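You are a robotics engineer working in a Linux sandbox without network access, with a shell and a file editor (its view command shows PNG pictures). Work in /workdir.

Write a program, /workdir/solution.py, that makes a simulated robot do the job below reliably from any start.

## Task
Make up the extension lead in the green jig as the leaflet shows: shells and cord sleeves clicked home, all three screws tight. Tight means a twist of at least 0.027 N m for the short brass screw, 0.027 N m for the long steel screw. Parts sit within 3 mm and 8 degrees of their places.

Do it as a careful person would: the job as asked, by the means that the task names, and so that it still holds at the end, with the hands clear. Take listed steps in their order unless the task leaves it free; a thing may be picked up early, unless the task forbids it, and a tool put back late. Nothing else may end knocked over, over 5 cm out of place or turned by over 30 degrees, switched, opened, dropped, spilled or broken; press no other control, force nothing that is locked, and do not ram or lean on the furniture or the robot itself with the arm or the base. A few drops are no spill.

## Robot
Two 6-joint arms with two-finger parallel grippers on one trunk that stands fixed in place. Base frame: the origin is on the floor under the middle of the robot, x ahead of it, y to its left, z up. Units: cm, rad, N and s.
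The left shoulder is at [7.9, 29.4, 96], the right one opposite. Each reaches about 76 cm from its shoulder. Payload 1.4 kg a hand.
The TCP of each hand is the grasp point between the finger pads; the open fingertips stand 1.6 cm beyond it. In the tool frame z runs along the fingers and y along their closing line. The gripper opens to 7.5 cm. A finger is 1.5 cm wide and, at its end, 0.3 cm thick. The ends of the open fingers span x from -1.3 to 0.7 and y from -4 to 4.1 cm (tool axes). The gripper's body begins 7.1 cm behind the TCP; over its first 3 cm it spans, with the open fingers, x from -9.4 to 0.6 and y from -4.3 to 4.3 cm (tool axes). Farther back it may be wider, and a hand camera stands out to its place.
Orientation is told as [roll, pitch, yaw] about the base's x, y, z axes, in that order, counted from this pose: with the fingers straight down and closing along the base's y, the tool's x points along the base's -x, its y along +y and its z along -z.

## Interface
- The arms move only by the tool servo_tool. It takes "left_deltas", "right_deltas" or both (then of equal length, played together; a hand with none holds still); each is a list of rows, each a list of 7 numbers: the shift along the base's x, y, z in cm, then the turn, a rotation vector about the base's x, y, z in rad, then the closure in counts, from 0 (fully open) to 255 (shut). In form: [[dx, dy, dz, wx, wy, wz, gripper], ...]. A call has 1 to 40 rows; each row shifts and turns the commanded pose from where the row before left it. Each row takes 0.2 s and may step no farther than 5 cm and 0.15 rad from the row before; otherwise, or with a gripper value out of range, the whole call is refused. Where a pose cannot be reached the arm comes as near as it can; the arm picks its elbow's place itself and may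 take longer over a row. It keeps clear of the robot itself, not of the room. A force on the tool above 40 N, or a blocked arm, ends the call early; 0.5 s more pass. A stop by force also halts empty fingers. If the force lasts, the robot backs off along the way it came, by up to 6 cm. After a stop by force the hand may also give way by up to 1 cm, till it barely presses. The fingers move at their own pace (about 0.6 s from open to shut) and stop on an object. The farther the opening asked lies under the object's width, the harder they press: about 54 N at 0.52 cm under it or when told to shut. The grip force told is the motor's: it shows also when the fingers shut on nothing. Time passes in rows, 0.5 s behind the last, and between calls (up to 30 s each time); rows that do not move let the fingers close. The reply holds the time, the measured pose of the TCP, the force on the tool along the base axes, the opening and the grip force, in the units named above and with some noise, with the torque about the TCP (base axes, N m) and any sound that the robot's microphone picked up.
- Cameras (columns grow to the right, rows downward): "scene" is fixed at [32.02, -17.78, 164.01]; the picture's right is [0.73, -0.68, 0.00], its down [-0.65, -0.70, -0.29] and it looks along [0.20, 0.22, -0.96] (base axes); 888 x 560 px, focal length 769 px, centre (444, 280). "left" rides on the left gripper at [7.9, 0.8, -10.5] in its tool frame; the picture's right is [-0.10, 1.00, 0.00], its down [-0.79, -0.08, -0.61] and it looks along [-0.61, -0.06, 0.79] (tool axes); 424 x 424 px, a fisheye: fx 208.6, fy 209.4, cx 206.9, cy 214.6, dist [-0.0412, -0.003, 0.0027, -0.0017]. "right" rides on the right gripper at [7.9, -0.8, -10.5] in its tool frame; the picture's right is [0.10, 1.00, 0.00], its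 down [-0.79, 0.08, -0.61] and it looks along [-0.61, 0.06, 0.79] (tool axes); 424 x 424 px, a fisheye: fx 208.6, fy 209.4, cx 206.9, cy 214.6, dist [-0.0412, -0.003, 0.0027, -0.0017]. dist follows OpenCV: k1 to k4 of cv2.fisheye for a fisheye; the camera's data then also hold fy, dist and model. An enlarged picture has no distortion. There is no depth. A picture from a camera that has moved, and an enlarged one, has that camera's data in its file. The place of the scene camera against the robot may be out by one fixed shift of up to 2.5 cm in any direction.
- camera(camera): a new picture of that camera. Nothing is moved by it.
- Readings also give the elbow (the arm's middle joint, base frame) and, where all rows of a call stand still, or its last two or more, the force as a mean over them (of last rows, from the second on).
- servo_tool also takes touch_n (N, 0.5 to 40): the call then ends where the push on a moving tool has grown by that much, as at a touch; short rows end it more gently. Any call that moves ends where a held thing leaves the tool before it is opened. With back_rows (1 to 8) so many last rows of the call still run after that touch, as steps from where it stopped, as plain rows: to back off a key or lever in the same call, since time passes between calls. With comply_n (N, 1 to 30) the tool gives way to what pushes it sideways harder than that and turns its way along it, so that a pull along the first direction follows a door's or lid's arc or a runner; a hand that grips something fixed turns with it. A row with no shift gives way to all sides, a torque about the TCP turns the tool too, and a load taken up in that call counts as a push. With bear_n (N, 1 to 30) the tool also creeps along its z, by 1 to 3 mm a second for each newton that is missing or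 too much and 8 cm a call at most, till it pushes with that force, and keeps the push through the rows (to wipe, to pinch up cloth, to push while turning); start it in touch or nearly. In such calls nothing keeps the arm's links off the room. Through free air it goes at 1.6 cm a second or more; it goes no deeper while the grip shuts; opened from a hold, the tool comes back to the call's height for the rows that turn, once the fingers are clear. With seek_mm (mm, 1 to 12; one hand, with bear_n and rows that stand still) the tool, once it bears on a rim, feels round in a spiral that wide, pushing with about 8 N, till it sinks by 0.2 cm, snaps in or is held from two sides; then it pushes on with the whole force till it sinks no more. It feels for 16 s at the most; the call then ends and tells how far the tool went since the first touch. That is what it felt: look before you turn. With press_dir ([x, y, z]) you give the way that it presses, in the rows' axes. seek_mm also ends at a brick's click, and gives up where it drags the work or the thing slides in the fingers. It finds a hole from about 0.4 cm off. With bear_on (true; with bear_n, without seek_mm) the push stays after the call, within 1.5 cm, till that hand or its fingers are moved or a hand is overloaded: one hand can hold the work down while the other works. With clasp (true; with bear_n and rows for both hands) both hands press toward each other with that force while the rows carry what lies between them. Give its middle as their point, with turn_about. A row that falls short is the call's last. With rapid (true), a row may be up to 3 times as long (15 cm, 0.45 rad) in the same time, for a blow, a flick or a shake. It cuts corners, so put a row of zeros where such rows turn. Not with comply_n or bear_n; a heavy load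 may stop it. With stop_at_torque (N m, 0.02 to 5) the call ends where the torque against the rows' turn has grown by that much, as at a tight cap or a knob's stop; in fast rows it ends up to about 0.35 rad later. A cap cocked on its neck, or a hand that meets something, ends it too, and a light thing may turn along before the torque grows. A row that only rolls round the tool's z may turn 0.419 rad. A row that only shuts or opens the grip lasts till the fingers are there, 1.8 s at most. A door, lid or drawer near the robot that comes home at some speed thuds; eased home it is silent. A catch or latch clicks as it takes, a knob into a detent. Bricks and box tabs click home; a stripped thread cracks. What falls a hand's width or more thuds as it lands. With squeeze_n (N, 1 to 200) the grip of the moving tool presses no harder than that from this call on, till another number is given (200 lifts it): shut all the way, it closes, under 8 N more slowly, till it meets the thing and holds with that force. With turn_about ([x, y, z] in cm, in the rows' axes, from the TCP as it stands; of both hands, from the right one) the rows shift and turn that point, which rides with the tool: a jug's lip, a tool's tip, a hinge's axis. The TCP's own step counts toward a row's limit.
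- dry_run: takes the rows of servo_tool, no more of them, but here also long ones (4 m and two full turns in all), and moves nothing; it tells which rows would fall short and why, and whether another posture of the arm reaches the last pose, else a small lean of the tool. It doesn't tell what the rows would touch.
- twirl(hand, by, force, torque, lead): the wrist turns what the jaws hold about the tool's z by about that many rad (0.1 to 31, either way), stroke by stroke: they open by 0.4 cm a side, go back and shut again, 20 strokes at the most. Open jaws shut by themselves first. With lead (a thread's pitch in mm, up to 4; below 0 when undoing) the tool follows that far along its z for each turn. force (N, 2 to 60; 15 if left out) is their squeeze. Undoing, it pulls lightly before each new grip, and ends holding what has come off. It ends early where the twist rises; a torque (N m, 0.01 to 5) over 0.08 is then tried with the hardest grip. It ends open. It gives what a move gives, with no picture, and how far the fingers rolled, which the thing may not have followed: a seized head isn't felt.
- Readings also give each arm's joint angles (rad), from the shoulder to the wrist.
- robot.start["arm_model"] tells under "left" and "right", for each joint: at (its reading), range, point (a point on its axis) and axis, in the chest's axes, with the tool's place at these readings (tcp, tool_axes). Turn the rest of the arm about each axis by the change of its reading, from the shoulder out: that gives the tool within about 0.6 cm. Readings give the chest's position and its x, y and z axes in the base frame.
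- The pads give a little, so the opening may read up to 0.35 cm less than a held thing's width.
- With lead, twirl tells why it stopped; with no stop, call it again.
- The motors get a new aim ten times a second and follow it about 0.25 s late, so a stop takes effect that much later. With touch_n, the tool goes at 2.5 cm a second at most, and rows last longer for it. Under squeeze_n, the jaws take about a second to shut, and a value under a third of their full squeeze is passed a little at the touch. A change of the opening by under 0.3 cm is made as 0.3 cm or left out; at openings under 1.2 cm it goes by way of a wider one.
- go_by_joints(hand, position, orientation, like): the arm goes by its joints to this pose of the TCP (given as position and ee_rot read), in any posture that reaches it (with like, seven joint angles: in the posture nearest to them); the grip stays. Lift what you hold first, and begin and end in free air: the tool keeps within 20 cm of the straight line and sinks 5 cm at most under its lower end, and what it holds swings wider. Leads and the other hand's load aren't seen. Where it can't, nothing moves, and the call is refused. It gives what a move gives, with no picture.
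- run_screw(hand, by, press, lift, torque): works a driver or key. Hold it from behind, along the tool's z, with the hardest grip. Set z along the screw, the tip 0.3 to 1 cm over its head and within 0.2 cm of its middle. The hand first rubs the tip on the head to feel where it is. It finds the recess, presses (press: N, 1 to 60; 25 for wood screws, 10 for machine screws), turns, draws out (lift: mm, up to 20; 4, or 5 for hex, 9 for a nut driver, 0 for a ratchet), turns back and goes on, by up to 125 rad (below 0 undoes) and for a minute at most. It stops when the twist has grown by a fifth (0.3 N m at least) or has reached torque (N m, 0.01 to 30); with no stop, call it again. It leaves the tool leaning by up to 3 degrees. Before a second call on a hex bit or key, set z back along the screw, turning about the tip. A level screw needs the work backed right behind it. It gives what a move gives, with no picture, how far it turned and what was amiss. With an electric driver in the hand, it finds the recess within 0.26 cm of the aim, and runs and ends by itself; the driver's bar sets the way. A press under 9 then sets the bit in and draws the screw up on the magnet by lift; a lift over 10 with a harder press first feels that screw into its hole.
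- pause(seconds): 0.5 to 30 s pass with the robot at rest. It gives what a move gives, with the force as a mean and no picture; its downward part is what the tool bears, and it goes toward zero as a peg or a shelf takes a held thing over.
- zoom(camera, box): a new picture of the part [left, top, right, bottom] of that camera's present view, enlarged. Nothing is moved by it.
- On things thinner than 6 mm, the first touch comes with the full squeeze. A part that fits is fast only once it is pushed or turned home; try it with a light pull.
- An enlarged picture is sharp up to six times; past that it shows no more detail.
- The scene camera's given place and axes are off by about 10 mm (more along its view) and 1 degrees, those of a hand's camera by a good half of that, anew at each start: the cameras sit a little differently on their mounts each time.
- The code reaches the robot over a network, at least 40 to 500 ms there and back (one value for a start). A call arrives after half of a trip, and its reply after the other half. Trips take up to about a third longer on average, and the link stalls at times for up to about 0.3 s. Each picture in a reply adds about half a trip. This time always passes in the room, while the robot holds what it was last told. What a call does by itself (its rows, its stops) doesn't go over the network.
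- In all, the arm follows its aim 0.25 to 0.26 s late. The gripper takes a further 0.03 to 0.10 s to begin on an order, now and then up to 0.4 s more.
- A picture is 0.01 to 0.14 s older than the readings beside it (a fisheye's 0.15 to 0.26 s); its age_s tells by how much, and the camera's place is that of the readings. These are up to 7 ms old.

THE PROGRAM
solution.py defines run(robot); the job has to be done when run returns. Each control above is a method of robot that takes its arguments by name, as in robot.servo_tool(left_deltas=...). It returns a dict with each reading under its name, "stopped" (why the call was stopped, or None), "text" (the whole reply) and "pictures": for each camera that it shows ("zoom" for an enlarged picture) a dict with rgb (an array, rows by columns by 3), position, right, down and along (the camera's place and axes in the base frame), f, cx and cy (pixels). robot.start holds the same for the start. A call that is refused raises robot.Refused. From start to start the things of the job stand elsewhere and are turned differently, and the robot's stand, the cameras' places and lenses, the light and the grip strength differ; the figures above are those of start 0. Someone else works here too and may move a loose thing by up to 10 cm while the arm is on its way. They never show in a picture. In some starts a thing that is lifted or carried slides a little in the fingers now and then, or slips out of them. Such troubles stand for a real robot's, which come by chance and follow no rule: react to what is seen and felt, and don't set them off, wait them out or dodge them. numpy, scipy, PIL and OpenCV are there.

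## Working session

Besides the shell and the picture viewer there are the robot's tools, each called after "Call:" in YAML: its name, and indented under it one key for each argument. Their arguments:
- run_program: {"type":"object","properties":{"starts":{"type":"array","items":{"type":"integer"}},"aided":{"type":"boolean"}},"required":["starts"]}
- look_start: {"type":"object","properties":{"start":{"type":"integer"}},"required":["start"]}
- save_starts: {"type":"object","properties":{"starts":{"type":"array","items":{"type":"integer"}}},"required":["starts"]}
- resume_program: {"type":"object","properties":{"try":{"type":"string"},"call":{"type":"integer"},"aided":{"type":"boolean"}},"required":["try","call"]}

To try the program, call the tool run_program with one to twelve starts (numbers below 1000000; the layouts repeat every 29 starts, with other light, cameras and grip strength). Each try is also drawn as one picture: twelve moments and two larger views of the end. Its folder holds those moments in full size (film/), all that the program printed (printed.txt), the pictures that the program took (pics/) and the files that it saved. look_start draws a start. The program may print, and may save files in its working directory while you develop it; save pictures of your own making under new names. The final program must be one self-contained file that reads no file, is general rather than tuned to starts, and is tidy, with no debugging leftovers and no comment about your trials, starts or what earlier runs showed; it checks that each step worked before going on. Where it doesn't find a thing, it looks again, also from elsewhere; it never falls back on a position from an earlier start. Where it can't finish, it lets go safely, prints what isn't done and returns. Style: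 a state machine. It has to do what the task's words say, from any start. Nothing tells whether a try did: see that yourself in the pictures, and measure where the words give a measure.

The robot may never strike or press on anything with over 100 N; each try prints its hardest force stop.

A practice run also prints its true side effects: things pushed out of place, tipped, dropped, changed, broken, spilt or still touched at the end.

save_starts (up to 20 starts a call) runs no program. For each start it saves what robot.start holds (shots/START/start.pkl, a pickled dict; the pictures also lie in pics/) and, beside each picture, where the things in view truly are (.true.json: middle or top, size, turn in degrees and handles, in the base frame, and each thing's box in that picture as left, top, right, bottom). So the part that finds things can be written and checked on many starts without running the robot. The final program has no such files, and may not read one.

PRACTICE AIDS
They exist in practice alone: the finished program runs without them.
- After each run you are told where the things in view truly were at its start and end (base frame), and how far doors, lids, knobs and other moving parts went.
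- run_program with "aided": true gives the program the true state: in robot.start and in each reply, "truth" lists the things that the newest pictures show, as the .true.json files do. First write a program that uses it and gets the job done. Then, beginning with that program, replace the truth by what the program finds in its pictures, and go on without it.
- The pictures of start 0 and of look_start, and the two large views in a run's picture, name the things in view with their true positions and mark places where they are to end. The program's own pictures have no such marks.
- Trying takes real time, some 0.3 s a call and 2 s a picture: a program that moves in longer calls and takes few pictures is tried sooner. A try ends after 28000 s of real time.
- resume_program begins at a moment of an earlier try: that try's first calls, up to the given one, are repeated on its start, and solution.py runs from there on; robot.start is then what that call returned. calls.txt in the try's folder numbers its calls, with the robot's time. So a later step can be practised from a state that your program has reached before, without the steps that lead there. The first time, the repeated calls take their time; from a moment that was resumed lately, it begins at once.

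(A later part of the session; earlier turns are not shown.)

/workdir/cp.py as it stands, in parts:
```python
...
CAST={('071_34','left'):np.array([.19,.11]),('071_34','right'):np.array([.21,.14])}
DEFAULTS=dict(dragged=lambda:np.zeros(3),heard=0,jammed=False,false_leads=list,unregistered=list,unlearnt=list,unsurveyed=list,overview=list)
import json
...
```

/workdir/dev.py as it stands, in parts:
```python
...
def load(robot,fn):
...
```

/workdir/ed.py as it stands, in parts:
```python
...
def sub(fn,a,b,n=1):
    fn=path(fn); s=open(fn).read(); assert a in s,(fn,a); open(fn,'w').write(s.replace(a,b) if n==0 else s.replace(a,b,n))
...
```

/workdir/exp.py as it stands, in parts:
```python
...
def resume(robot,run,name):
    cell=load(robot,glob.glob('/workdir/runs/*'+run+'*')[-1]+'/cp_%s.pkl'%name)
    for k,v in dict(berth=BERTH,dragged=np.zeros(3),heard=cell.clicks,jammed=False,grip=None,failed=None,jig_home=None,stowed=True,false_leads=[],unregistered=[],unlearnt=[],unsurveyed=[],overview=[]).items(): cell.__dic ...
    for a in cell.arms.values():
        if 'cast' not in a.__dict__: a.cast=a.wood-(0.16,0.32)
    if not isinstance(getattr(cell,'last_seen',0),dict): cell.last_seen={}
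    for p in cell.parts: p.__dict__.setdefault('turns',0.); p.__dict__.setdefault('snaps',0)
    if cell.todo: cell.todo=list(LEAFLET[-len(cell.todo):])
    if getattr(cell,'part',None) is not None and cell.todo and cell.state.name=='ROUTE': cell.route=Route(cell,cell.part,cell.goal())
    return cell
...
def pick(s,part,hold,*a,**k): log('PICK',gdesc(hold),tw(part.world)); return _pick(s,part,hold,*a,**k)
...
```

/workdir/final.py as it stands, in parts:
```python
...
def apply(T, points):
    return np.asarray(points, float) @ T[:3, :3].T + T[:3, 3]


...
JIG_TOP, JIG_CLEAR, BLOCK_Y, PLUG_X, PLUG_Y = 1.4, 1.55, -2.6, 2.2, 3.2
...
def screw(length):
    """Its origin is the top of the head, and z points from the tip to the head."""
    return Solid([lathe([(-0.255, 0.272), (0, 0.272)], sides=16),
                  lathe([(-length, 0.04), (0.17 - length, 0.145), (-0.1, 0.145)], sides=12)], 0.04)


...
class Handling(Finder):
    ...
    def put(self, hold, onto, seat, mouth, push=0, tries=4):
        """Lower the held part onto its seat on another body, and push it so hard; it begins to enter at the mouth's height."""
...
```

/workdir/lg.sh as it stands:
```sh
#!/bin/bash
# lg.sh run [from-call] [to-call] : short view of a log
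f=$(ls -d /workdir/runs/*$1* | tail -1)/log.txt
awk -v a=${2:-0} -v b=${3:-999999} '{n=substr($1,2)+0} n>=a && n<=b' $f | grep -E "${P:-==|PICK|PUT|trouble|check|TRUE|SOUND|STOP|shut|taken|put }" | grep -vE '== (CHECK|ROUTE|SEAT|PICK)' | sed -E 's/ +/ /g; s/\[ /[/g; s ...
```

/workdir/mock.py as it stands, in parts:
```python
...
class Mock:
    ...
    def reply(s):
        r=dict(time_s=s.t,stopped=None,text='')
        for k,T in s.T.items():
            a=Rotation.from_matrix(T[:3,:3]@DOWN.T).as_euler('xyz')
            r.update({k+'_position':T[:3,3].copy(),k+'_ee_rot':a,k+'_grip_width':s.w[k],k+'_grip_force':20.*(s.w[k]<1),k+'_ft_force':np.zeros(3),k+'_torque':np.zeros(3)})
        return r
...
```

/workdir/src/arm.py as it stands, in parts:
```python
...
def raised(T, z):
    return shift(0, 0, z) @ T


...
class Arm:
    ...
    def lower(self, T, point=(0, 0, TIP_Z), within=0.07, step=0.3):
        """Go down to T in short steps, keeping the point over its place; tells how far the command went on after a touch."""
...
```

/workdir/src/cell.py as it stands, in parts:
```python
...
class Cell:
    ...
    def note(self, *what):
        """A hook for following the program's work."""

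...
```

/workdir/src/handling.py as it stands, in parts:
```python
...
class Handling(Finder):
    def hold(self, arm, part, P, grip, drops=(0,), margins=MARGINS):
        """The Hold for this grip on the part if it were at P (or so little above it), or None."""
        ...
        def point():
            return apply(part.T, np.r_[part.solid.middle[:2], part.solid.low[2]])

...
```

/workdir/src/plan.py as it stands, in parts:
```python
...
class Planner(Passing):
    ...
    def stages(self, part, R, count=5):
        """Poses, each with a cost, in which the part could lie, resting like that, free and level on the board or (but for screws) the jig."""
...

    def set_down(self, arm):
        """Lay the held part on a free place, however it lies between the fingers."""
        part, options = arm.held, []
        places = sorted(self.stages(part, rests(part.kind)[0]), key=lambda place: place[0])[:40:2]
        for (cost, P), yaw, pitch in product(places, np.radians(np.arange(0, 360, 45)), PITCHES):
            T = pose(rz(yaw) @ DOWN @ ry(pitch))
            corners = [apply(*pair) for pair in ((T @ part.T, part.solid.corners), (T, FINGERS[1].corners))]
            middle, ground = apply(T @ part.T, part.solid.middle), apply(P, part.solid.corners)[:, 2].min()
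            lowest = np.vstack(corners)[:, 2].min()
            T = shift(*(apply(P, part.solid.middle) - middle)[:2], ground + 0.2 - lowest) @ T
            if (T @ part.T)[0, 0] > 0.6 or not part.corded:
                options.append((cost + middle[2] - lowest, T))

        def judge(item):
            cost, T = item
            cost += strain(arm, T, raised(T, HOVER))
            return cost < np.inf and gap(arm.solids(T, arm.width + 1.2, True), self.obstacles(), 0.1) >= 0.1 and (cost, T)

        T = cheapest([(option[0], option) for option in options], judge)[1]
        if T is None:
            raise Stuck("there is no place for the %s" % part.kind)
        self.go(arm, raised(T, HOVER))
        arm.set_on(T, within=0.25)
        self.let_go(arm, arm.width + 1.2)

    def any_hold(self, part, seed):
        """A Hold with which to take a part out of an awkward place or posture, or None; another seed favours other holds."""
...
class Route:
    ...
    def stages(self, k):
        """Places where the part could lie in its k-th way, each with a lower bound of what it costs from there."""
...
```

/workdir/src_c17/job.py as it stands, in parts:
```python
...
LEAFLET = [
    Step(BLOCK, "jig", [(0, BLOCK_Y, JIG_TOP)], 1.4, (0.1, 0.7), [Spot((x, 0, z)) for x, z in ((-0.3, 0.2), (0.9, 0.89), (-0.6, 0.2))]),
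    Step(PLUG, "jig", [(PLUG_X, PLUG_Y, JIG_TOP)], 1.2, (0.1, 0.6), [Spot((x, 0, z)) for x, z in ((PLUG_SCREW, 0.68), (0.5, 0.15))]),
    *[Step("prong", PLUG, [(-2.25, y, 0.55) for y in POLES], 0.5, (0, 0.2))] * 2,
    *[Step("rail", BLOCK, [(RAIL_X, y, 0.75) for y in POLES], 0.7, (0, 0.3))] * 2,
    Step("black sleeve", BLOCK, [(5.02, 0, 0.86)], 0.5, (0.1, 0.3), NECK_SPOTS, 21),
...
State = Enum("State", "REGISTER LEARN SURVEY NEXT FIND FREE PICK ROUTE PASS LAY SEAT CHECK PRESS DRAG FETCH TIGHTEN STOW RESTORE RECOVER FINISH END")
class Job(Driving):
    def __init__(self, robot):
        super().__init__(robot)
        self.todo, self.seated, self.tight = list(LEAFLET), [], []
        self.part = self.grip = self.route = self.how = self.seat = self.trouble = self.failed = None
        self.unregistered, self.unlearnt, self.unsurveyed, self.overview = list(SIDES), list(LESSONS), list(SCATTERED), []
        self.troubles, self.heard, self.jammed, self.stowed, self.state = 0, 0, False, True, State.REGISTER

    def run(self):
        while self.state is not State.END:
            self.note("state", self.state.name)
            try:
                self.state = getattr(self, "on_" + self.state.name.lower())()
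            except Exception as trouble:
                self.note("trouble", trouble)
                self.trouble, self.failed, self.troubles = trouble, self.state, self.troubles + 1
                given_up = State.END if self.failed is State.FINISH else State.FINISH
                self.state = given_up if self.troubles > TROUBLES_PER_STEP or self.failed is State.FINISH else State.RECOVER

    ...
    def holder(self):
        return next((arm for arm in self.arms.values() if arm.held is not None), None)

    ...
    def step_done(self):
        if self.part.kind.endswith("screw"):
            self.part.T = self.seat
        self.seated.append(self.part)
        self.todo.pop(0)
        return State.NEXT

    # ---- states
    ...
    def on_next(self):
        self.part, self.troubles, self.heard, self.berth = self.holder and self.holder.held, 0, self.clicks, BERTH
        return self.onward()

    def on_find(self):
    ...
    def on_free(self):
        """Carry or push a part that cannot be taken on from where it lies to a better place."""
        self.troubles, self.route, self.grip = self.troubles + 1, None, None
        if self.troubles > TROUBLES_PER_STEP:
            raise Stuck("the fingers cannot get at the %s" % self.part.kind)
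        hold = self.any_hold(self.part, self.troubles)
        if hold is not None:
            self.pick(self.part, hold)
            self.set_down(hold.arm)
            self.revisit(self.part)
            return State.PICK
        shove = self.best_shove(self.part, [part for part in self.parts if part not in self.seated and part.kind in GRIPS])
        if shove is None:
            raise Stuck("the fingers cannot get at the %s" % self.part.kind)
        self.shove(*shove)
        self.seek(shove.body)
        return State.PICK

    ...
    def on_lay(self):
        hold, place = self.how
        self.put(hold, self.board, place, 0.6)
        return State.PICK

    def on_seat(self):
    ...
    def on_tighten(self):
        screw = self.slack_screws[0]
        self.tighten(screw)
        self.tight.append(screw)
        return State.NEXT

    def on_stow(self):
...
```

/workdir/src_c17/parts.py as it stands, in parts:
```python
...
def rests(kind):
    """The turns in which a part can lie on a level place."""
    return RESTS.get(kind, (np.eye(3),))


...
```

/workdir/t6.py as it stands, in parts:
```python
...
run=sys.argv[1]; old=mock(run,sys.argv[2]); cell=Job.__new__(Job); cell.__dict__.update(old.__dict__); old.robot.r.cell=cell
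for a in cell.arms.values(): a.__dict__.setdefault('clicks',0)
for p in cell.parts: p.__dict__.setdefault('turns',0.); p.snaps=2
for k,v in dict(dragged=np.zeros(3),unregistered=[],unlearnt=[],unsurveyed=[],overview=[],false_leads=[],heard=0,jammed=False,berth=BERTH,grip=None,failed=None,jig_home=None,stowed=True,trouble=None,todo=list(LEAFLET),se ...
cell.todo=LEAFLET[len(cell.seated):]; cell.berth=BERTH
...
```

```bash
cd /workdir; P="." ./lg.sh 089_start133 482 550 | cut -c1-200; cat sh2.py; grep -h "PUT.*w=0.[45]0" runs/08[78]*/log.txt | grep -v -- "-2.25" | cut -c1-170 | head -20
```

```text
[482] taken [-0.032 0.018 -0.021 0.003 0.001 0.001] 0.45 0.5 16.8
[489] look #104 l 0.70 u2=11 jig:0.75/683(52) prong:0.70/240(25) f:0.89/530(58) f:0.95/248(39) | p:0.11,0.00,0.03,0.3,0.5,-0.1 h:-0.12,-0.14,-0.08,0.2
[491] look #105 l 0.66 u2=19 jig:0.73/774(53) prong:0.70/268(27) f:0.81/488(48) f:0.85/168(25) | p:-0.00,0.04,0.01,-1.2,0.5,-0.6 h:-0.02,0.01,-0.00,0.
[491] step LAY 3.231 True
[491] == LAY prong real 621 cpu 216
[491] PUT right tilt=[25. 0.] x=[-0.9 0. ] open=1.60 cost=0.23 gT=[1.59 0. 1.41] w=0.50 drop=0.00 [-2.5 0. 1.79 0. -9.17 0. ]
[493] spotter 1.467
[497] look #106 r 0.81/0.51 u2=33 jig:0.73/2404(127) prong:0.53/541(32) board:0.44/256(11) f:0.30/352(3) f:0.68/326(29) | p:-0.02,-0.05,-0.00,-0.2,-0.
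[507] look #107 r 0.80/0.50 u2=11 jig:0.75/2224(129) prong:0.53/545(32) board:0.31/242(3) f:0.24/377(-0) f:0.65/331(27) | p:-0.00,-0.00,-0.00,0.2,-0.2
[511] put (array([-0.03 , 0.023, -0.055]), array([0.003, 0.001, 0.001])) [0.892 -2.103 -0.303]
[516] look #108 r 0.54/0.52 u2=23 jig:0.70/2496(121) prong:0.15/860(-16) board:0.25/219(0) f:0.80/124(18) f:0.57/111(9) | p:-0.05,0.35,-0.22,1.6,0.2,0
[516] outbid #109 r 0.67/0.53 u2=8 jig:0.71/2498(122) prong:0.38/917(18) board:0.25/219(0) f:0.80/124(18) f:0.57/110(10) | p:0.00,0.00,-0.01,-0.3,0.3,
[516] seat prong [-0.065 0.417 -0.28 -0.574 0.016 0.152]
[516] route prong inf
[516] == FREE prong real 649 cpu 225
[516] PICK left tilt=[-36. -0.] x=[-0.8 -0.1] open=1.49 cost=0.35 gT=[-0.28 -0.83 1.4 ] w=0.39 drop=0.08 [-2.52 0.42 1.5 -33.52 -8. 6.07]
[519] spotter 1.63
[524] look #110 l 0.56/0.55 u2=30 jig:0.68/2541(114) prong:0.28/823(5) f:0.68/78(10) f:0.80/304(35) | p:0.02,0.02,0.02,0.0,0.1,2.0 h:0.04,0.04,0.01,-0
[524] look #111 l 0.56/0.57 u2=39 jig:0.69/2534(115) prong:0.35/855(17) f:0.68/78(9) f:0.80/304(35) | p:0.01,-0.06,0.03,-35.5,1.7,3.7 h:0.04,0.04,0.01
[524] outbid #112 l 0.56/0.57 u2=28 jig:0.68/2535(115) prong:0.38/936(23) f:0.68/78(9) f:0.80/304(35) | p:0.00,-0.00,0.00,0.1,0.1,-0.0 h:0.04,0.04,0.0
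[534] look #113 l 0.55/0.56 u2=33 jig:0.66/1730(91) prong:0.46/716(29) | p:-0.00,0.00,0.01,-0.7,0.1,0.2 h:-0.07,0.14,-0.01,-0.4,-0.0,0.8 h:-0.00,0.02,
[534] trouble the prong lies out of reach
[534] == RECOVER prong real 672 cpu 234
[540] look #114 l 0.63 u2=9 jig:0.48/960(27) | h:0.06,-0.09,0.06,0.0,-0.2,-0.3
[544] look #115 l 0.67 u2=7 jig:0.66/1352(56) | h:0.09,-0.18,-0.03,0.0,0.0,0.2
[548] look #116 l 0.52 u2=9 jig:0.48/1168(30) | h:-0.08,-0.10,0.05,0.1,0.1,-0.1
[549] closeups #117
[549] examined #118 l 0.42/0.65/0.30 u2=2 prong:0.47/1589(59) | p:-0.09,0.02,-0.01,-1.3,-0.4,0.5 [57]
[549] found prong 19.299 0.909 [-2.598 0.371 1.586 -1.539 -0.159 0.121]
[549] examined #119 l 0.45/0.66/0.30 u2=5 prong:0.48/1542(61) | p:0.00,-0.09,-0.18,1.5,-0.2,-2.0 [58, 53, 24, 36]
[549] found prong 19.602 0.909 [-2.596 0.372 1.575 -1.538 -0.16 0.121]
[549] route prong inf
[549] == FREE prong real 692 cpu 244
[549] PICK left tilt=[-36. 0.] x=[-0.8 -0.1] open=1.49 cost=0.41 gT=[-0.42 -1.5 0.19] w=0.39 drop=0.14 [-2.6 0.37 1.58 -88.11 -9.18 6.94]
"""sh2.py cols run:call-call[:crop] ... : overlays of the looks in those call ranges -> pics/a.png"""
import sys,glob,re,os
from dbg import *
cols=int(sys.argv[1]); ims=[]
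for a in sys.argv[2:]:
    run,rng,*crop=a.split(':'); d=glob.glob('/workdir/runs/'+run.replace('_','_start'))[-1]; lo,hi=map(int,(rng+'-'+rng).split('-')[:2])
    for l in open(d+'/log.txt'):
        m=re.match(r'\[(\d+) \d+s\] \w+ #(\d+)',l)
        if m and lo<=int(m[1])<=hi and os.path.exists(d+'/dbg/%04d.jpg'%int(m[2])):
            im=np.array(Image.open(d+'/dbg/%04d.jpg'%int(m[2])))
            new=[im[:,k:k+424] for k in range(0,im.shape[1],424)] if im.shape[0]==424 else [cv2.resize(im[:,164:724],(424,424),interpolation=cv2.INTER_AREA)]
            if crop: c=int(crop[0]); new=[cv2.resize(x[c:-c,c:-c],(424,424),interpolation=cv2.INTER_CUBIC) for x in new]
            for x in new: x=x.copy(); cv2.putText(x,'%s c%s'%(run,m[1]),(4,418),0,.5,(255,255,255),1); ims.append(x)
ims=[cv2.resize(x,(340,340),interpolation=cv2.INTER_AREA) for x in ims]
grid(ims,cols,'/workdir/pics/a.png'); print(len(ims))
[418 970s] PUT left tilt=[-43.   0.] x=[-0.  -0.7] open=1.50 cost=0.02 gT=[-1.01  0.    1.64] w=0.40 drop=0.00 [-3.5   0.    1.79  7.2  -7.2  89.79]
[488 1169s] PUT right tilt=[-15.   0.] x=[1. 0.] open=1.60 cost=0.69 gT=[1.54 0.   1.51] w=0.50 drop=0.00 [-3.   -2.5   1.79  0.   -9.17  0.  ]
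[666 1555s] PUT right tilt=[-21.   0.] x=[-0.  -0.9] open=1.50 cost=0.11 gT=[-0.41  0.    1.69] w=0.40 drop=0.00 [-8.   -6.5   0.24  7.2  -7.2  89.79]
[449 964s] PUT left tilt=[-22.  24.] x=[-0.9  0.1] open=1.10 cost=0.66 gT=[-0.51 -0.53  1.48] w=0.40 drop=0.20 [-3.   -1.5   1.78  0.   -9.17  0.  ]
[386 807s] PUT right tilt=[-1. -1.] x=[-1. -0.] open=1.60 cost=0.00 gT=[1.27 0.01 1.51] w=0.50 drop=0.00 [ 3.   -8.5   0.24  0.   -9.17  0.  ]
[443 932s] PUT right tilt=[-10.   1.] x=[-1.  0.] open=1.60 cost=0.09 gT=[1.45 0.04 1.36] w=0.50 drop=0.00 [ -4.5    1.5    1.79  14.38  -0.   179.42]
[402 863s] PUT left tilt=[15.  0.] x=[ 0.8 -0.5] open=1.60 cost=0.02 gT=[1.46 0.   1.47] w=0.50 drop=0.00 [-26.    -6.5    0.24  11.99  -3.21 149.58]
[502 1113s] PUT left tilt=[-34.   0.] x=[-0.  -0.8] open=1.50 cost=0.00 gT=[-1.21 -1.49  0.15] w=0.40 drop=0.00 [ -8.    -5.     0.25 -69.28 -69.28  69.28]
[439 1087s] PUT left tilt=[3. 0.] x=[-1.  0.] open=1.50 cost=0.01 gT=[-0.22  0.    1.67] w=0.40 drop=0.00 [-3.   -8.5   0.24  0.   -9.17  0.  ]
[492 1203s] PUT left tilt=[-24. -22.] x=[ 0.1 -0.9] open=0.84 cost=0.85 gT=[-0.77  0.59  1.45] w=0.40 drop=0.30 [-5.    3.    1.79  7.2  -7.2  89.79]
[423 861s] PUT right tilt=[9. 0.] x=[-1.  0.] open=1.60 cost=0.00 gT=[1.23 0.   1.43] w=0.50 drop=0.00 [  4.    -8.5    0.24  14.38  -0.   179.42]
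[460 947s] PUT right tilt=[ -3. -13.] x=[1. 0.] open=1.50 cost=0.15 gT=[-0.21  0.31  1.57] w=0.40 drop=0.10 [  1.5   -8.5    0.24  14.38  -0.   179.42]
[501 1034s] PUT right tilt=[ -4. -13.] x=[ 1. -0.] open=1.10 cost=0.65 gT=[-0.45  0.31  1.37] w=0.40 drop=0.30 [  3.    -8.5    0.24  14.38  -0.   179.42]
[431 1101s] PUT right tilt=[3. 0.] x=[-1.  0.] open=1.60 cost=0.21 gT=[1.47 0.   1.49] w=0.50 drop=0.00 [-3.   -1.5   1.77  0.   -9.17  0.  ]
[537 1389s] PUT left tilt=[0. 0.] x=[-0. -1.] open=1.50 cost=0.08 gT=[-0.55 -1.46  0.15] w=0.40 drop=0.00 [-26.    -5.     0.25 -69.28 -69.28  69.28]
[626 1623s] PUT right tilt=[-5.  5.] x=[-1. -0.] open=1.50 cost=0.35 gT=[-0.73  0.17  1.67] w=0.40 drop=0.00 [ -3.    -0.5    1.79  14.38  -0.   179.42]
[761 1935s] PUT right tilt=[ 1. -4.] x=[-1.  0.] open=1.50 cost=1.69 gT=[-0.11  0.11  1.45] w=0.40 drop=0.10 [-3.   -1.    1.79  0.   -9.17  0.  ]
[438 911s] PUT right tilt=[ -8. -19.] x=[ 1. -0.] open=1.10 cost=0.50 gT=[-0.62  0.51  1.58] w=0.40 drop=0.20 [  3.5   -8.5    0.24  14.38  -0.   179.42]
[411 965s] PUT right tilt=[-10. -16.] x=[1. 0.] open=1.60 cost=0.15 gT=[1.03 0.34 1.44] w=0.50 drop=0.10 [ -4.5    2.     1.79  14.38  -0.   179.42]
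[470 1038s] PUT left tilt=[-15.   0.] x=[-0.5 -0.8] open=1.60 cost=0.03 gT=[1.54 0.   1.51] w=0.50 drop=0.00 [  -8.     -7.5     0.24   -9.6    -5.54 -119.7 ]
```

```bash
cd /workdir; python3 sh2.py 4 089_133:491-524:40; for f in runs/08[78]*/log.txt; do grep -A14 "== LAY prong" $f | grep -E "PUT|seat prong" | cut -c1-150 | sed "s|^|${f:5:12} |"; done | grep seat
```

```text
15
087_start20/ [437 1017s] seat prong [ 0.004 -0.003 -0.231 -0.001 -0.033  0.021]
087_start21/ [515 1224s] seat prong [ 0.082 -0.168 -0.245 -0.008 -0.011  0.011]
087_start21/ [686 1600s] seat prong [-0.092 -0.172 -0.013 -0.029 -0.013 -0.001]
087_start22/ [478 1016s] seat prong [-0.049  0.155 -0.212 -0.006 -0.011 -0.098]
087_start23/ [406 847s] seat prong [-0.003 -0.1   -0.433 -0.058 -0.034 -0.003]
087_start23/ [466 975s] seat prong [ 0.089 -0.02  -0.173 -0.023 -0.006  0.002]
087_start24/ [425 916s] seat prong [-0.022 -0.003 -0.032 -0.011 -0.029  0.   ]
087_start24/ [523 1155s] seat prong [-0.055  0.045  0.146 -0.031 -0.005 -0.031]
087_start25/ [463 1135s] seat prong [ 0.024 -0.051  0.054 -0.077 -0.007 -0.008]
087_start25/ [513 1254s] seat prong [-0.17   0.081 -0.118  0.    -0.019  0.046]
087_start26/ [435 885s] seat prong [-0.045  0.274 -0.032  0.028  0.036 -0.004]
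087_start26/ [479 987s] seat prong [ 0.091 -0.094 -0.034 -0.004 -0.056  0.011]
087_start26/ [522 1075s] seat prong [ 0.017 -0.128 -0.021 -0.005 -0.062 -0.003]
087_start27/ [460 1165s] seat prong [ 0.012 -0.163 -0.178  0.038 -0.026  0.006]
087_start27/ [561 1443s] seat prong [-0.011  0.021  0.049 -0.031  0.001 -0.017]
087_start27/ [655 1684s] seat prong [-0.099 -0.032 -0.17  -0.023 -0.021  0.003]
087_start27/ [790 1997s] seat prong [-0.038  0.06  -0.166 -0.026 -0.014  0.009]
087_start28/ [463 956s] seat prong [ 0.125 -0.103  0.022 -0.012 -0.019  0.002]
087_start73/ [442 1024s] seat prong [ 0.109 -0.359 -0.2   -0.018 -0.049 -0.013]
088_start107 [488 1073s] seat prong [-0.001 -0.146 -0.027  0.035 -0.023 -0.002]
088_start107 [535 1194s] seat prong [-0.021 -0.1   -0.151 -0.016 -0.029  0.025]
088_start107 [591 1324s] seat prong [-0.024  0.052 -0.141  0.001  0.003  0.027]
088_start107 [645 1431s] seat prong [ 0.117 -0.046 -0.189 -0.001  0.01   0.036]
088_start108 [417 792s] seat prong [ 0.166 -0.102 -0.047 -0.015 -0.012  0.   ]
088_start108 [536 1030s] seat prong [-0.057 -0.105 -0.041  0.021 -0.046 -0.01 ]
088_start109 [483 906s] seat prong [ 0.037  0.043 -0.007 -0.009 -0.003 -0.012]
088_start111 [426 842s] seat prong [-0.031  0.012  0.006  0.019 -0.029  0.001]
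088_start111 [551 1077s] seat prong [-0.18   0.012 -0.023 -0.069  0.013 -0.034]
088_start112 [429 902s] seat prong [ 0.    -0.088  0.156  0.007 -0.032  0.013]
088_start112 [529 1121s] seat prong [ 0.169 -0.01  -0.017 -0.039 -0.023  0.002]
088_start113 [455 1048s] seat prong [ 0.067 -0.007  0.079  0.003 -0.016  0.01 ]
088_start116 [589 1258s] seat prong [ 0.008 -0.006 -0.061 -0.047 -0.018 -0.053]
088_start122 [411 900s] seat prong [-0.019  0.009 -0.048 -0.016 -0.009 -0.001]
088_start125 [531 1118s] seat prong [ 0.021 -0.104 -0.198  0.012 -0.003  0.   ]
088_start128 [376 849s] seat prong [-0.056 -0.147 -0.206 -0.003 -0.018 -0.002]
088_start128 [632 1412s] seat prong [-0.062 -0.01  -0.043 -0.004 -0.003 -0.025]
088_start128 [719 1610s] seat prong [-0.049  0.186 -0.176 -0.021 -0.005 -0.008]
```

View /workdir/pics/a.png

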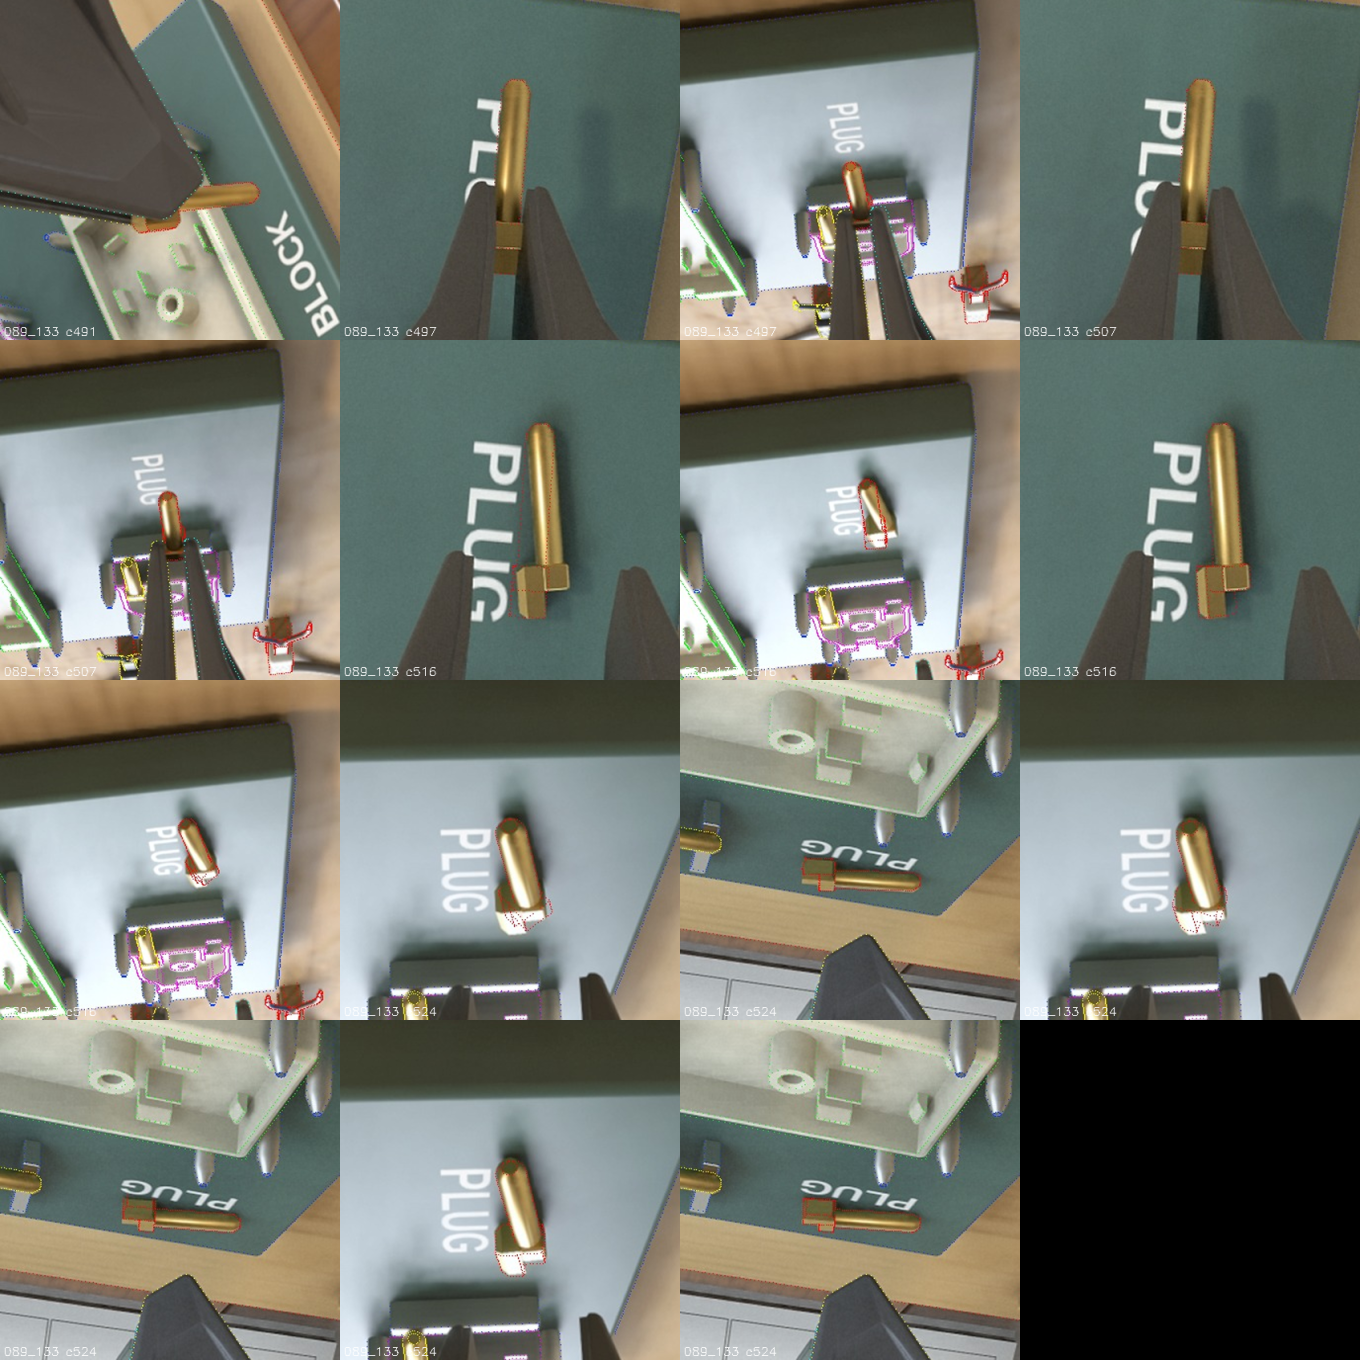

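```bash
cd /workdir; cat > e10.py <<'EOF'
from ed import *
sub('plan.py','''    def set_down(self, arm):
        """Lay the held part on a free place, however it lies between the fingers."""
        part, options = arm.held, []
        places = sorted(self.stages(part, rests(part.kind)[0]), key=lambda place: place[0])[:40:2]
        for (cost, P), yaw, pitch in product(places, np.radians(np.arange(0, 360, 45)), PITCHES):
''','''    def set_down(self, arm, shunned=()):
        """Lay the held part on a free place, however it lies between the fingers; if it can be, away from the shunned points."""
        part, options = arm.held, []
        places = [(cost + sum(np.linalg.norm(P[:2, 3] - point[:2]) < 4 for point in shunned), P) for cost, P in self.stages(part, rests(part.kind)[0])[::2]]
        for (cost, P), yaw, pitch in product(sorted(places, key=lambda place: place[0])[:20], np.radians(np.arange(0, 360, 45)), PITCHES):
''')
sub('job.py','''        hold = self.any_hold(self.part, self.troubles)
        if hold is not None:
            self.pick(self.part, hold)
            self.set_down(hold.arm)
''','''        hold = self.any_hold(self.part, self.troubles)
        self.awkward.append(self.part.middle)
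        if hold is not None:
            self.pick(self.part, hold)
            self.set_down(hold.arm, self.awkward)
''')
sub('job.py','''        self.todo, self.seated, self.tight = list(LEAFLET), [], []
''','''        self.todo, self.seated, self.tight, self.awkward = list(LEAFLET), [], [], []
''')
sub('job.py','''        self.part, self.troubles, self.heard, self.berth = self.holder and self.holder.held, 0, self.clicks, BERTH
''','''        self.part, self.troubles, self.heard, self.berth = self.holder and self.holder.held, 0, self.clicks, BERTH
        self.awkward.clear()
''')
EOF
python3 e10.py; sed -i 's/dict(dragged=np.zeros(3),unregistered/dict(awkward=[],dragged=np.zeros(3),unregistered/' t6.py; sed -i 's/dict(berth=BERTH,dragged/dict(awkward=[],berth=BERTH,dragged/' exp.py; sed -i 's/DEFAULTS=dict(/DEFAULTS=dict(awkward=list,/' cp.py; cd runs_off; ls ../runs/089_start133/cp_*; for c in 549 606; do (P="==|route|step|trouble|shove|PICK|PUT" python3 ../t6.py 089_start133 $c 'LIMIT[:]=[150,"FIND","rail"]') 2>&1 | tail -30; done
```

```text
../runs/089_start133/cp_11.pkl
../runs/089_start133/cp_120.pkl
../runs/089_start133/cp_144.pkl
../runs/089_start133/cp_156.pkl
../runs/089_start133/cp_192.pkl
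../runs/089_start133/cp_22.pkl
../runs/089_start133/cp_225.pkl
../runs/089_start133/cp_241.pkl
../runs/089_start133/cp_275.pkl
../runs/089_start133/cp_297.pkl
../runs/089_start133/cp_30.pkl
../runs/089_start133/cp_324.pkl
../runs/089_start133/cp_345.pkl
../runs/089_start133/cp_369.pkl
../runs/089_start133/cp_401.pkl
../runs/089_start133/cp_429.pkl
../runs/089_start133/cp_456.pkl
../runs/089_start133/cp_484.pkl
../runs/089_start133/cp_516.pkl
../runs/089_start133/cp_53.pkl
../runs/089_start133/cp_534.pkl
../runs/089_start133/cp_549.pkl
../runs/089_start133/cp_606.pkl
../runs/089_start133/cp_658.pkl
../runs/089_start133/cp_707.pkl
../runs/089_start133/cp_757.pkl
../runs/089_start133/cp_811.pkl
../runs/089_start133/cp_859.pkl
../runs/089_start133/cp_908.pkl
../runs/089_start133/cp_957.pkl
../runs/089_start133/cp_96.pkl
[549 0s] route prong inf
[549 0s] == FREE prong real 1 cpu 3
[549 0s] PICK left tilt=[-36. 0.] x=[-0.8 -0.1] open=1.49 cost=0.41 gT=[-0.42 -1.5 0.19] w=0.39 drop=0.14 [ -2.6 0.37 1.58 -88.11 
[574 41s] route prong 7.799
[574 41s] PICK left tilt=[12. -2.] x=[ 1. -0.] open=1.50 cost=0.03 gT=[-0.93 -1.52 0.15] w=0.40 drop=0.00 [ -8.01 -5.51 0.43 -88.4
[594 84s] step PASS 6.904 True
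[594 84s] == PASS prong real 20 cpu 22
[620 133s] step LAY 3.781 True
[620 133s] == LAY prong real 24 cpu 26
[620 133s] PUT right tilt=[-25. 0.] x=[0.9 0. ] open=1.60 cost=0.58 gT=[1.71 0. 1.46] w=0.50 drop=0.00 [-2. -1.5 1.79 0. -9.17 0. 
[636 158s] route prong 1.604
[636 158s] PICK right tilt=[15. 0.] x=[-1. 0.] open=1.50 cost=0.50 gT=[-0.38 0. 1.65] w=0.40 drop=0.00 [-2. -1.5 1.79 0. -9.17 0. 
[657 207s] step SEAT 0.722 True
[657 207s] PUT right tilt=[24. -0.] x=[-0.9 0. ] open=1.50 cost=0.51 gT=[-0.38 0. 1.65] w=0.40 drop=0.20 [-2.25 0.95 0.55 0. 0. 0.

[606 0s] route prong inf
[606 0s] == FREE prong real 5 cpu 7
[606 0s] PICK left tilt=[-24. -0.] x=[-0.6 -0.7] open=1.81 cost=0.27 gT=[ 0.16 -1.53 0.02] w=0.71 drop=0.04 [ -2.04 -1.53 1.7 -83.
[633 48s] route prong 7.801
[633 48s] PICK left tilt=[12. -1.] x=[ 1. -0.] open=1.50 cost=0.04 gT=[-0.93 -1.52 0.15] w=0.40 drop=0.00 [ -8. -5. 0.46 -89.14 -0
[654 96s] step PASS 6.897 True
[654 96s] == PASS prong real 24 cpu 26
[680 145s] step LAY 3.773 True
[680 145s] == LAY prong real 28 cpu 30
[680 145s] PUT right tilt=[-25. 0.] x=[0.9 0. ] open=1.60 cost=0.57 gT=[1.71 0. 1.46] w=0.50 drop=0.00 [-2. -1.5 1.79 0. -9.17 0. 
[696 170s] route prong 1.604
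[696 170s] PICK right tilt=[15. 0.] x=[-1. 0.] open=1.50 cost=0.50 gT=[-0.38 0. 1.65] w=0.40 drop=0.00 [-2. -1.5 1.79 0. -9.17 0. 
[717 219s] step SEAT 0.722 True
[717 219s] PUT right tilt=[24. -0.] x=[-0.9 0. ] open=1.50 cost=0.51 gT=[-0.38 0. 1.65] w=0.40 drop=0.20 [-2.25 0.95 0.55 0. 0. 0.
```

```bash
cd /workdir; grep -n "JIG_CLEAR\|JIG_TOP" src/*.py | cut -c1-220; grep -n "def set_on" -A16 src/arm.py; grep -n "def lower" -A26 src/arm.py
```

```text
src/cell.py:12:JIG_SLAB = Solid([], plain=[box(-7.5, 7.5, -6.2, 6.2, 0, JIG_CLEAR)])
src/cell.py:83:    return pose(rz(yaw), np.r_[eye[:2] + np.array(middle) * drop / 100, eye[2] - drop - JIG_TOP])
src/job.py:16:    Step(BLOCK, "jig", [(0, BLOCK_Y, JIG_TOP)], 1.4, (0.1, 0.7), [Spot((x, 0, z)) for x, z in ((-0.3, 0.2), (0.9, 0.89), (-0.6, 0.2))]),
src/job.py:17:    Step(PLUG, "jig", [(PLUG_X, PLUG_Y, JIG_TOP)], 1.2, (0.1, 0.6), [Spot((x, 0, z)) for x, z in ((PLUG_SCREW, 0.68), (0.5, 0.15))]),
src/parts.py:25:JIG_TOP, JIG_CLEAR, BLOCK_Y, PLUG_X, PLUG_Y = 1.4, 1.55, -2.6, 2.2, 3.2
src/parts.py:34:        return lathe([(JIG_TOP - 0.05, 0.197), (top - 0.31, 0.197), (top, 0.065)], x, y, 16)
src/parts.py:35:    pieces = [rounded(-7.5, 7.5, -6.2, 6.2, 0.2, JIG_TOP, 0.11), box(-1.29, -0.95, 1.91, 4.49, 1.3, 1.9)]
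src/plan.py:45:        spots = spots[(np.abs(spots[:, 2]) < 0.1) | (np.abs(spots[:, 2] - JIG_CLEAR) < 0.1 * ("screw" not in part.kind))]
282:    def set_on(self, T, point=(0, 0, TIP_Z), within=0.07):
283-        """Go down to T or to a touch, and take the load off the hand there."""
284-        lag = self.lag
285-        idle = self.lower(T, point, within)
286-        if idle > 0.3:
287-            aside = (self.lag - lag) * (1, 1, 0)
288-            self.nudge(idle * UP - aside * (1 - 0.3 / max(np.linalg.norm(aside), 0.3)), step=0.5)
289-
290-    def rise(self, height, point=(0, 0, TIP_Z), way=UP):
291-        """Go straight up, or another way, till the readings show about that distance gained."""
292-        T = shift(*height * way) @ self.T
293-        for _ in range(5):
294-            offset, _ = self.miss(T, point)
295-            if offset @ way < 0.3:
296-                break
297-            self.nudge(0.6 * offset + (0.4 * offset @ way + 0.5) * way, point=point, step=0.4)
298-
268:    def lower(self, T, point=(0, 0, TIP_Z), within=0.07, step=0.3):
269-        """Go down to T in short steps, keeping the point over its place; tells how far the command went on after a touch."""
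270-        idle, lag = 0.0, self.lag
271-        for _ in range(20 + int(-5 * self.miss(T, point)[0][2])):
272-            offset, turn = self.miss(T, point)
273-            if np.linalg.norm((self.lag - lag)[:2]) > 2:
274-                raise Stuck("the %s hand is held up" % self.side)
275-            if offset[2] > -0.06 or idle > 1.3:
276-                break
277-            sink = min(0.03 - offset[2] + 0.5 * idle, step) * np.clip(2.2 - np.linalg.norm(offset[:2]) / within, 0.15, 1)
278-            self.nudge(np.r_[0.65 * offset[:2], -sink], 0.6 * turn, point, step=0.2)
279-            idle = max(0, idle + sink - 2 * max(self.miss(T, point)[0][2] - offset[2], -0.05))
280-        return idle
281-
282-    def set_on(self, T, point=(0, 0, TIP_Z), within=0.07):
283-        """Go down to T or to a touch, and take the load off the hand there."""
284-        lag = self.lag
285-        idle = self.lower(T, point, within)
286-        if idle > 0.3:
287-            aside = (self.lag - lag) * (1, 1, 0)
288-            self.nudge(idle * UP - aside * (1 - 0.3 / max(np.linalg.norm(aside), 0.3)), step=0.5)
289-
290-    def rise(self, height, point=(0, 0, TIP_Z), way=UP):
291-        """Go straight up, or another way, till the readings show about that distance gained."""
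292-        T = shift(*height * way) @ self.T
293-        for _ in range(5):
294-            offset, _ = self.miss(T, point)
```

```bash
cd /workdir; cat build.py; cat src/HEAD.txt; sed -n 1,135p src/arm.py
```

```text
"""src/*.py -> final.py (one file, no dev hooks)"""
import re,ast,sys
ORDER='kin fit parts hand arm grips cell search handling passing plan detect driving job'.split()
imports,body=set(),[]
for name in ORDER:
    lines=open('/workdir/src/%s.py'%name).read().split('\n'); keep=[]
    for l in lines:
        if re.match(r'(from|import) ',l):
            if not any(l=='from %s import *'%m for m in ORDER): imports.add(l)
        elif re.match(r'\s*self\.(cell\.)?note\(',l): continue
        else: keep.append(l)
    body.append('\n'.join(keep).strip('\n'))
text='\n\n\n'.join(body)+'\n'
text=re.sub(r'    def note\(self, \*what\):\n.*\n\n','',text)
std=sorted(i for i in imports if not re.search('numpy|cv2|scipy',i)); ext=sorted((i for i in imports if i not in std),key=lambda i:(i.startswith('from'),i))
head=open('/workdir/src/HEAD.txt').read()
text=head+'\n'.join(std)+'\n\n'+'\n'.join(ext)+'\n\n'+text
assert 'note(' not in text
ast.parse(text)
open(sys.argv[1] if len(sys.argv)>1 else '/workdir/final.py','w').write(text); print(len(text.split('\n')),'lines')
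"""Makes up the extension lead in the green jig, as the leaflet shows, and tightens its three screws.

The hand cameras place the arms and the parts by fitting the edges of solid models to their pictures.
A state machine (Job, at the end) takes the leaflet's steps in order and checks each before it goes on.
Lengths are in cm; poses are 4 x 4 matrices in the work board's frame unless told otherwise.
"""
from hand import *

# ---------------------------------------------------------------- one arm

STIFFNESS = np.array([80.0, 80.0, 80.0, 11.0, 11.0, 11.0])
JOINT_OFFSET = np.radians([1.0, 1.0, 1.0, 2.0, 2.3, 3.0])
TOOL_OFFSET = np.array([0.15, 0.15, 0.15, 0.006, 0.006, 0.0])
JOINT_SLOP = np.radians([0.09, 0.07, 0.09, 0.14, 0.14, 0.18])
PARKED = np.array([0.0, 0.0, 1.9, 1.0, 0.0, 0.0])
FISHEYE_F, FISHEYE_K1 = 209.0, -0.043
UP = np.array([0, 0, 1.0])
HAND_BALLS = [(-TCP_OFFSET, 0, -13, 2.8), (-TCP_OFFSET, 0, -9, 4.0), (8.5, 0, -11.8, 1.2), (2.4, 0, -12, 1.2)]
FINGER_BALLS = [(0, 0, 0.6), (-3, 0.7, -2.1), (-9, 2, -6.3), (-4.4, 2, -6), (0, 2, -6)]


class Stuck(Exception):
    """A step could not be done as it was meant."""


class Lost(Stuck):
    """A part is not where it was thought to be."""


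class Crowded(Stuck):
    """The robot held one arm back from the other."""


class Askew(Stuck):
    """A tool has to be taken anew."""


class Grip:
    """The hand's pose on a part, the part's width there, how awkward the grip is, and whether the part may turn in it."""

    def __init__(self, T, width, cost=0.0, rough=False):
        self.T, self.width, self.cost, self.rough = T, width, cost, rough


def between(A, B, t):
    return pose(rot(t * rotvec(B[:3, :3] @ A[:3, :3].T)) @ A[:3, :3], A[:3, 3] + t * (B[:3, 3] - A[:3, 3]))


def raised(T, z):
    return shift(0, 0, z) @ T


def apart(balls, others):
    """The room between two arms, apart from that between their fingers."""
    room = np.linalg.norm(balls[0][:, None] - others[0], axis=2) - balls[1][:, None] - others[1]
    room[-10:, -10:] = np.inf
    return room.min()


class Arm:
    """Keeps the command, the readings and a filter's estimate of where the hand truly is.

    The filter's state is the place of the arm's base on the board, that of the hand on the wrist,
    a fixed offset of each joint, and a slop of each joint that is forgotten as the arm moves.
    """

    def __init__(self, robot, side):
        self.robot, self.side = robot, side
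        self.command = self.read = read_pose(side, robot.start)
        self.q = inverse(side, self.read)
        picture = robot.start["pictures"][side]
        self.told_mount = inv(self.read) @ camera_pose(picture)
        self.lens = (picture["f"], np.array([picture["cx"], picture["cy"]]))
        self.base, self.tool, self.errors = np.eye(4), np.eye(4), np.zeros(12)
        self.P = np.diag(np.r_[np.zeros(6), TOOL_OFFSET, JOINT_OFFSET, JOINT_SLOP] ** 2)
        self.hand = Body(self.read, palm(side))
        self.camera = Body(self.told_mount, None, self.hand)
        self.housing = Body(np.eye(4), CAMERA_HOUSING, self.camera)
        self.fingers = [Body(np.eye(4), FINGERS[sign], self.hand) for sign in (1, -1)]
        self.opening, self.squeeze, self.held, self.cast = OPEN, None, None, np.zeros(2)
        self.meant_grip, self.shut_width, self.clicks = None, 0.0, 0
        self.take(robot.start)

    @property
    def bodies(self):
        return [self.hand, self.housing] + self.fingers

    @property
    def T(self):
        return self.hand.T

    @property
    def lag(self):
        """How far the command lies from the reading (board axes)."""
        return self.base[:3, :3] @ (self.command - self.read)[:3, 3]

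    @property
    def emptied(self):
        return self.held is not None and self.opening == 0 and self.width < 0.6 * self.shut_width + 0.02

    def present_grip(self):
        return Grip(inv(self.held.T), self.meant_grip.width)

    def take_over(self, part, grip, off, spread):
        """Count the part as held, with a grip that the hand missed by a small motion; shutting takes out some of that."""
        self.held, self.meant_grip, self.shut_width = part, grip, self.width
        part.parent, part.T = self.hand, inv(grip.T @ motion(off * (1, 0, 1, 0.5, 1, 0)))
        part.doubt(spread, self.T @ shift(0, 0, TIP_Z), anew=True)

    def solids(self, T, opening=None, loaded=False):
        """The hand's solids, and with it its load's, each with its pose if the hand is at T."""
        half = (self.width if opening is None else opening) / 2
        found = [(T @ shift(0, sign * half, 0), FINGERS[sign]) for sign in (1, -1)]
        found += [(T, self.hand.solid), (T @ self.camera.T, CAMERA_HOUSING)]
        return found + ([(T @ self.held.T, self.held.solid)] if loaded and self.held is not None else [])

    # ---- estimate

    def take(self, reply):
        self.width, self.grip_force = reply[self.side + "_grip_width"], reply[self.side + "_grip_force"]
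        force = reply.get(self.side + "_mean force", reply[self.side + "_ft_force"])
        self.force = self.base[:3, :3] @ force
        self.torque = self.base[:3, :3] @ reply[self.side + "_torque"]
        for body, sign in zip(self.fingers, (1, -1)):
            body.T = shift(0, sign * self.width / 2, 0)
        self.moved_to(read_pose(self.side, reply))

    def moved_to(self, read):
        q = inverse(self.side, read)
        step = np.abs(q - self.q)
        kept = np.r_[np.ones(18), np.exp(-step.max() / 0.25 - 0.15 * np.minimum(step / 0.004, 1))]
        self.errors[6:] *= kept[18:]
        self.P = self.P * np.outer(kept, kept) + np.diag(np.r_[np.zeros(18), JOINT_SLOP ** 2 * (1 - kept[18:] ** 2)])
        self.read, self.q = read, q
        self.predict()

    def predict(self):
        q = self.q + self.errors[:6] + self.errors[6:]
        T = forward(self.side, q) @ self.tool
        joints = adjoint(pose(T[:3, :3].T)) @ jacobian(self.side, q, T[:3, 3])
        self.rates = np.hstack([adjoint(inv(T)), np.eye(6), joints, joints])
```

```bash
cd /workdir; cat > e11.py <<'EOF'
from ed import *
sub('arm.py','''        self.width, self.grip_force = reply[self.side + "_grip_width"], reply[self.side + "_grip_force"]
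''','''        self.time, self.width, self.grip_force = reply["time_s"], reply[self.side + "_grip_width"], reply[self.side + "_grip_force"]
''')
sub('job.py','''                self.note("trouble", trouble)
''','''                self.note("trouble", trouble)
                self.report("%s: %s" % (self.state.name.lower(), trouble))
''')
sub('job.py','''    @property
    def holder(self):
''','''    def report(self, news):
        print("%.0f s, %s" % (max(arm.time for arm in self.arms.values()), news))

    @property
    def holder(self):
''')
sub('job.py','''        self.todo.pop(0)
        return State.NEXT
''','''        self.report("%s fitted" % self.todo.pop(0).kind)
        return State.NEXT
''')
sub('job.py','''        self.tight.append(screw)
''','''        self.tight.append(screw)
        self.report("%s tight" % screw.kind)
''')
sub('job.py','''        hold, place = self.how
        self.put(hold, self.board, place, 0.6)
''','''        hold, place = self.how
        on_jig = apply(place, self.part.solid.corners)[:, 2].min() > JIG_TOP
        self.put(hold, self.board, raised(place, (JIG_TOP - JIG_CLEAR) * on_jig), 0.6)
''')
EOF
python3 e11.py; sed -i "s/for a in cell.arms.values(): a.__dict__.setdefault('clicks',0)/for a in cell.arms.values(): a.__dict__.setdefault('clicks',0); a.__dict__.setdefault('time',0)/" t6.py; python3 build.py; python3 - <<'EOF'
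import re,ast,collections,pickle
t=open('/workdir/final.py').read()
tree=ast.parse(t)
words=collections.Counter(re.findall(r'[A-Za-z_]\w*',t))
for n in ast.walk(tree):
    if isinstance(n,(ast.FunctionDef,ast.ClassDef)) and words[n.name]<2 and not n.name.startswith(('on_','__')): print('unused',n.name)
    if isinstance(n,ast.Name) and isinstance(n.ctx,ast.Store) and words[n.id]<2: print('unused var',n.id)
    if isinstance(n,ast.Attribute) and isinstance(n.ctx,ast.Store) and words[n.attr]<2: print('unused attr',n.attr)
    if isinstance(n,(ast.Import,ast.ImportFrom)):
        for a in n.names:
            if words[a.asname or a.name]<2: print('unused import',a.name)
print(max(map(len,t.split('\n'))),sum(len(l)>150 for l in t.split('\n')))
s=pickle.load(open('/workdir/shots/0/start.pkl','rb')); print(s['time_s'])
EOF
grep -n "#" final.py | grep -v "# ----" | cut -c1-170; grep -n "grip_force\|\.force\b" final.py | cut -c1-140; grep -n "time_s" mock.py
```

```text
3181 lines
unused read_joints
unused camera_mount
unused var FISHEYE_F
unused attr grip_force
158 3
0.0
588:# Board and jig axes: x toward the cord ends, y away from the robot, z up from the board's top.
1218:# The screwdriver is fetched by its neck from the side, and worked on the roll joint's axis, deep between the fingers.
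2662:SETTLING = 0.3  # the six-sided handle turns about this far between the fingers as it takes up the twist
2873:# A sleeve's neck lies in a notch that is too narrow for both fingers: one finger presses it, or the corner of both from inside.
2876:# A part begins to enter at the mouth's height above its seat, is pushed so hard while it is still held,
2877:# is let go within the drops above the seat, and is pressed at the spots till it clicks.
910:        self.time, self.width, self.grip_force = reply["time_s"], reply[self.side + "_grip_width"], reply[self.side + "_grip_force"]
912:        self.force = self.base[:3, :3] @ force
9:        r=dict(time_s=s.t,stopped=None,text='')
```

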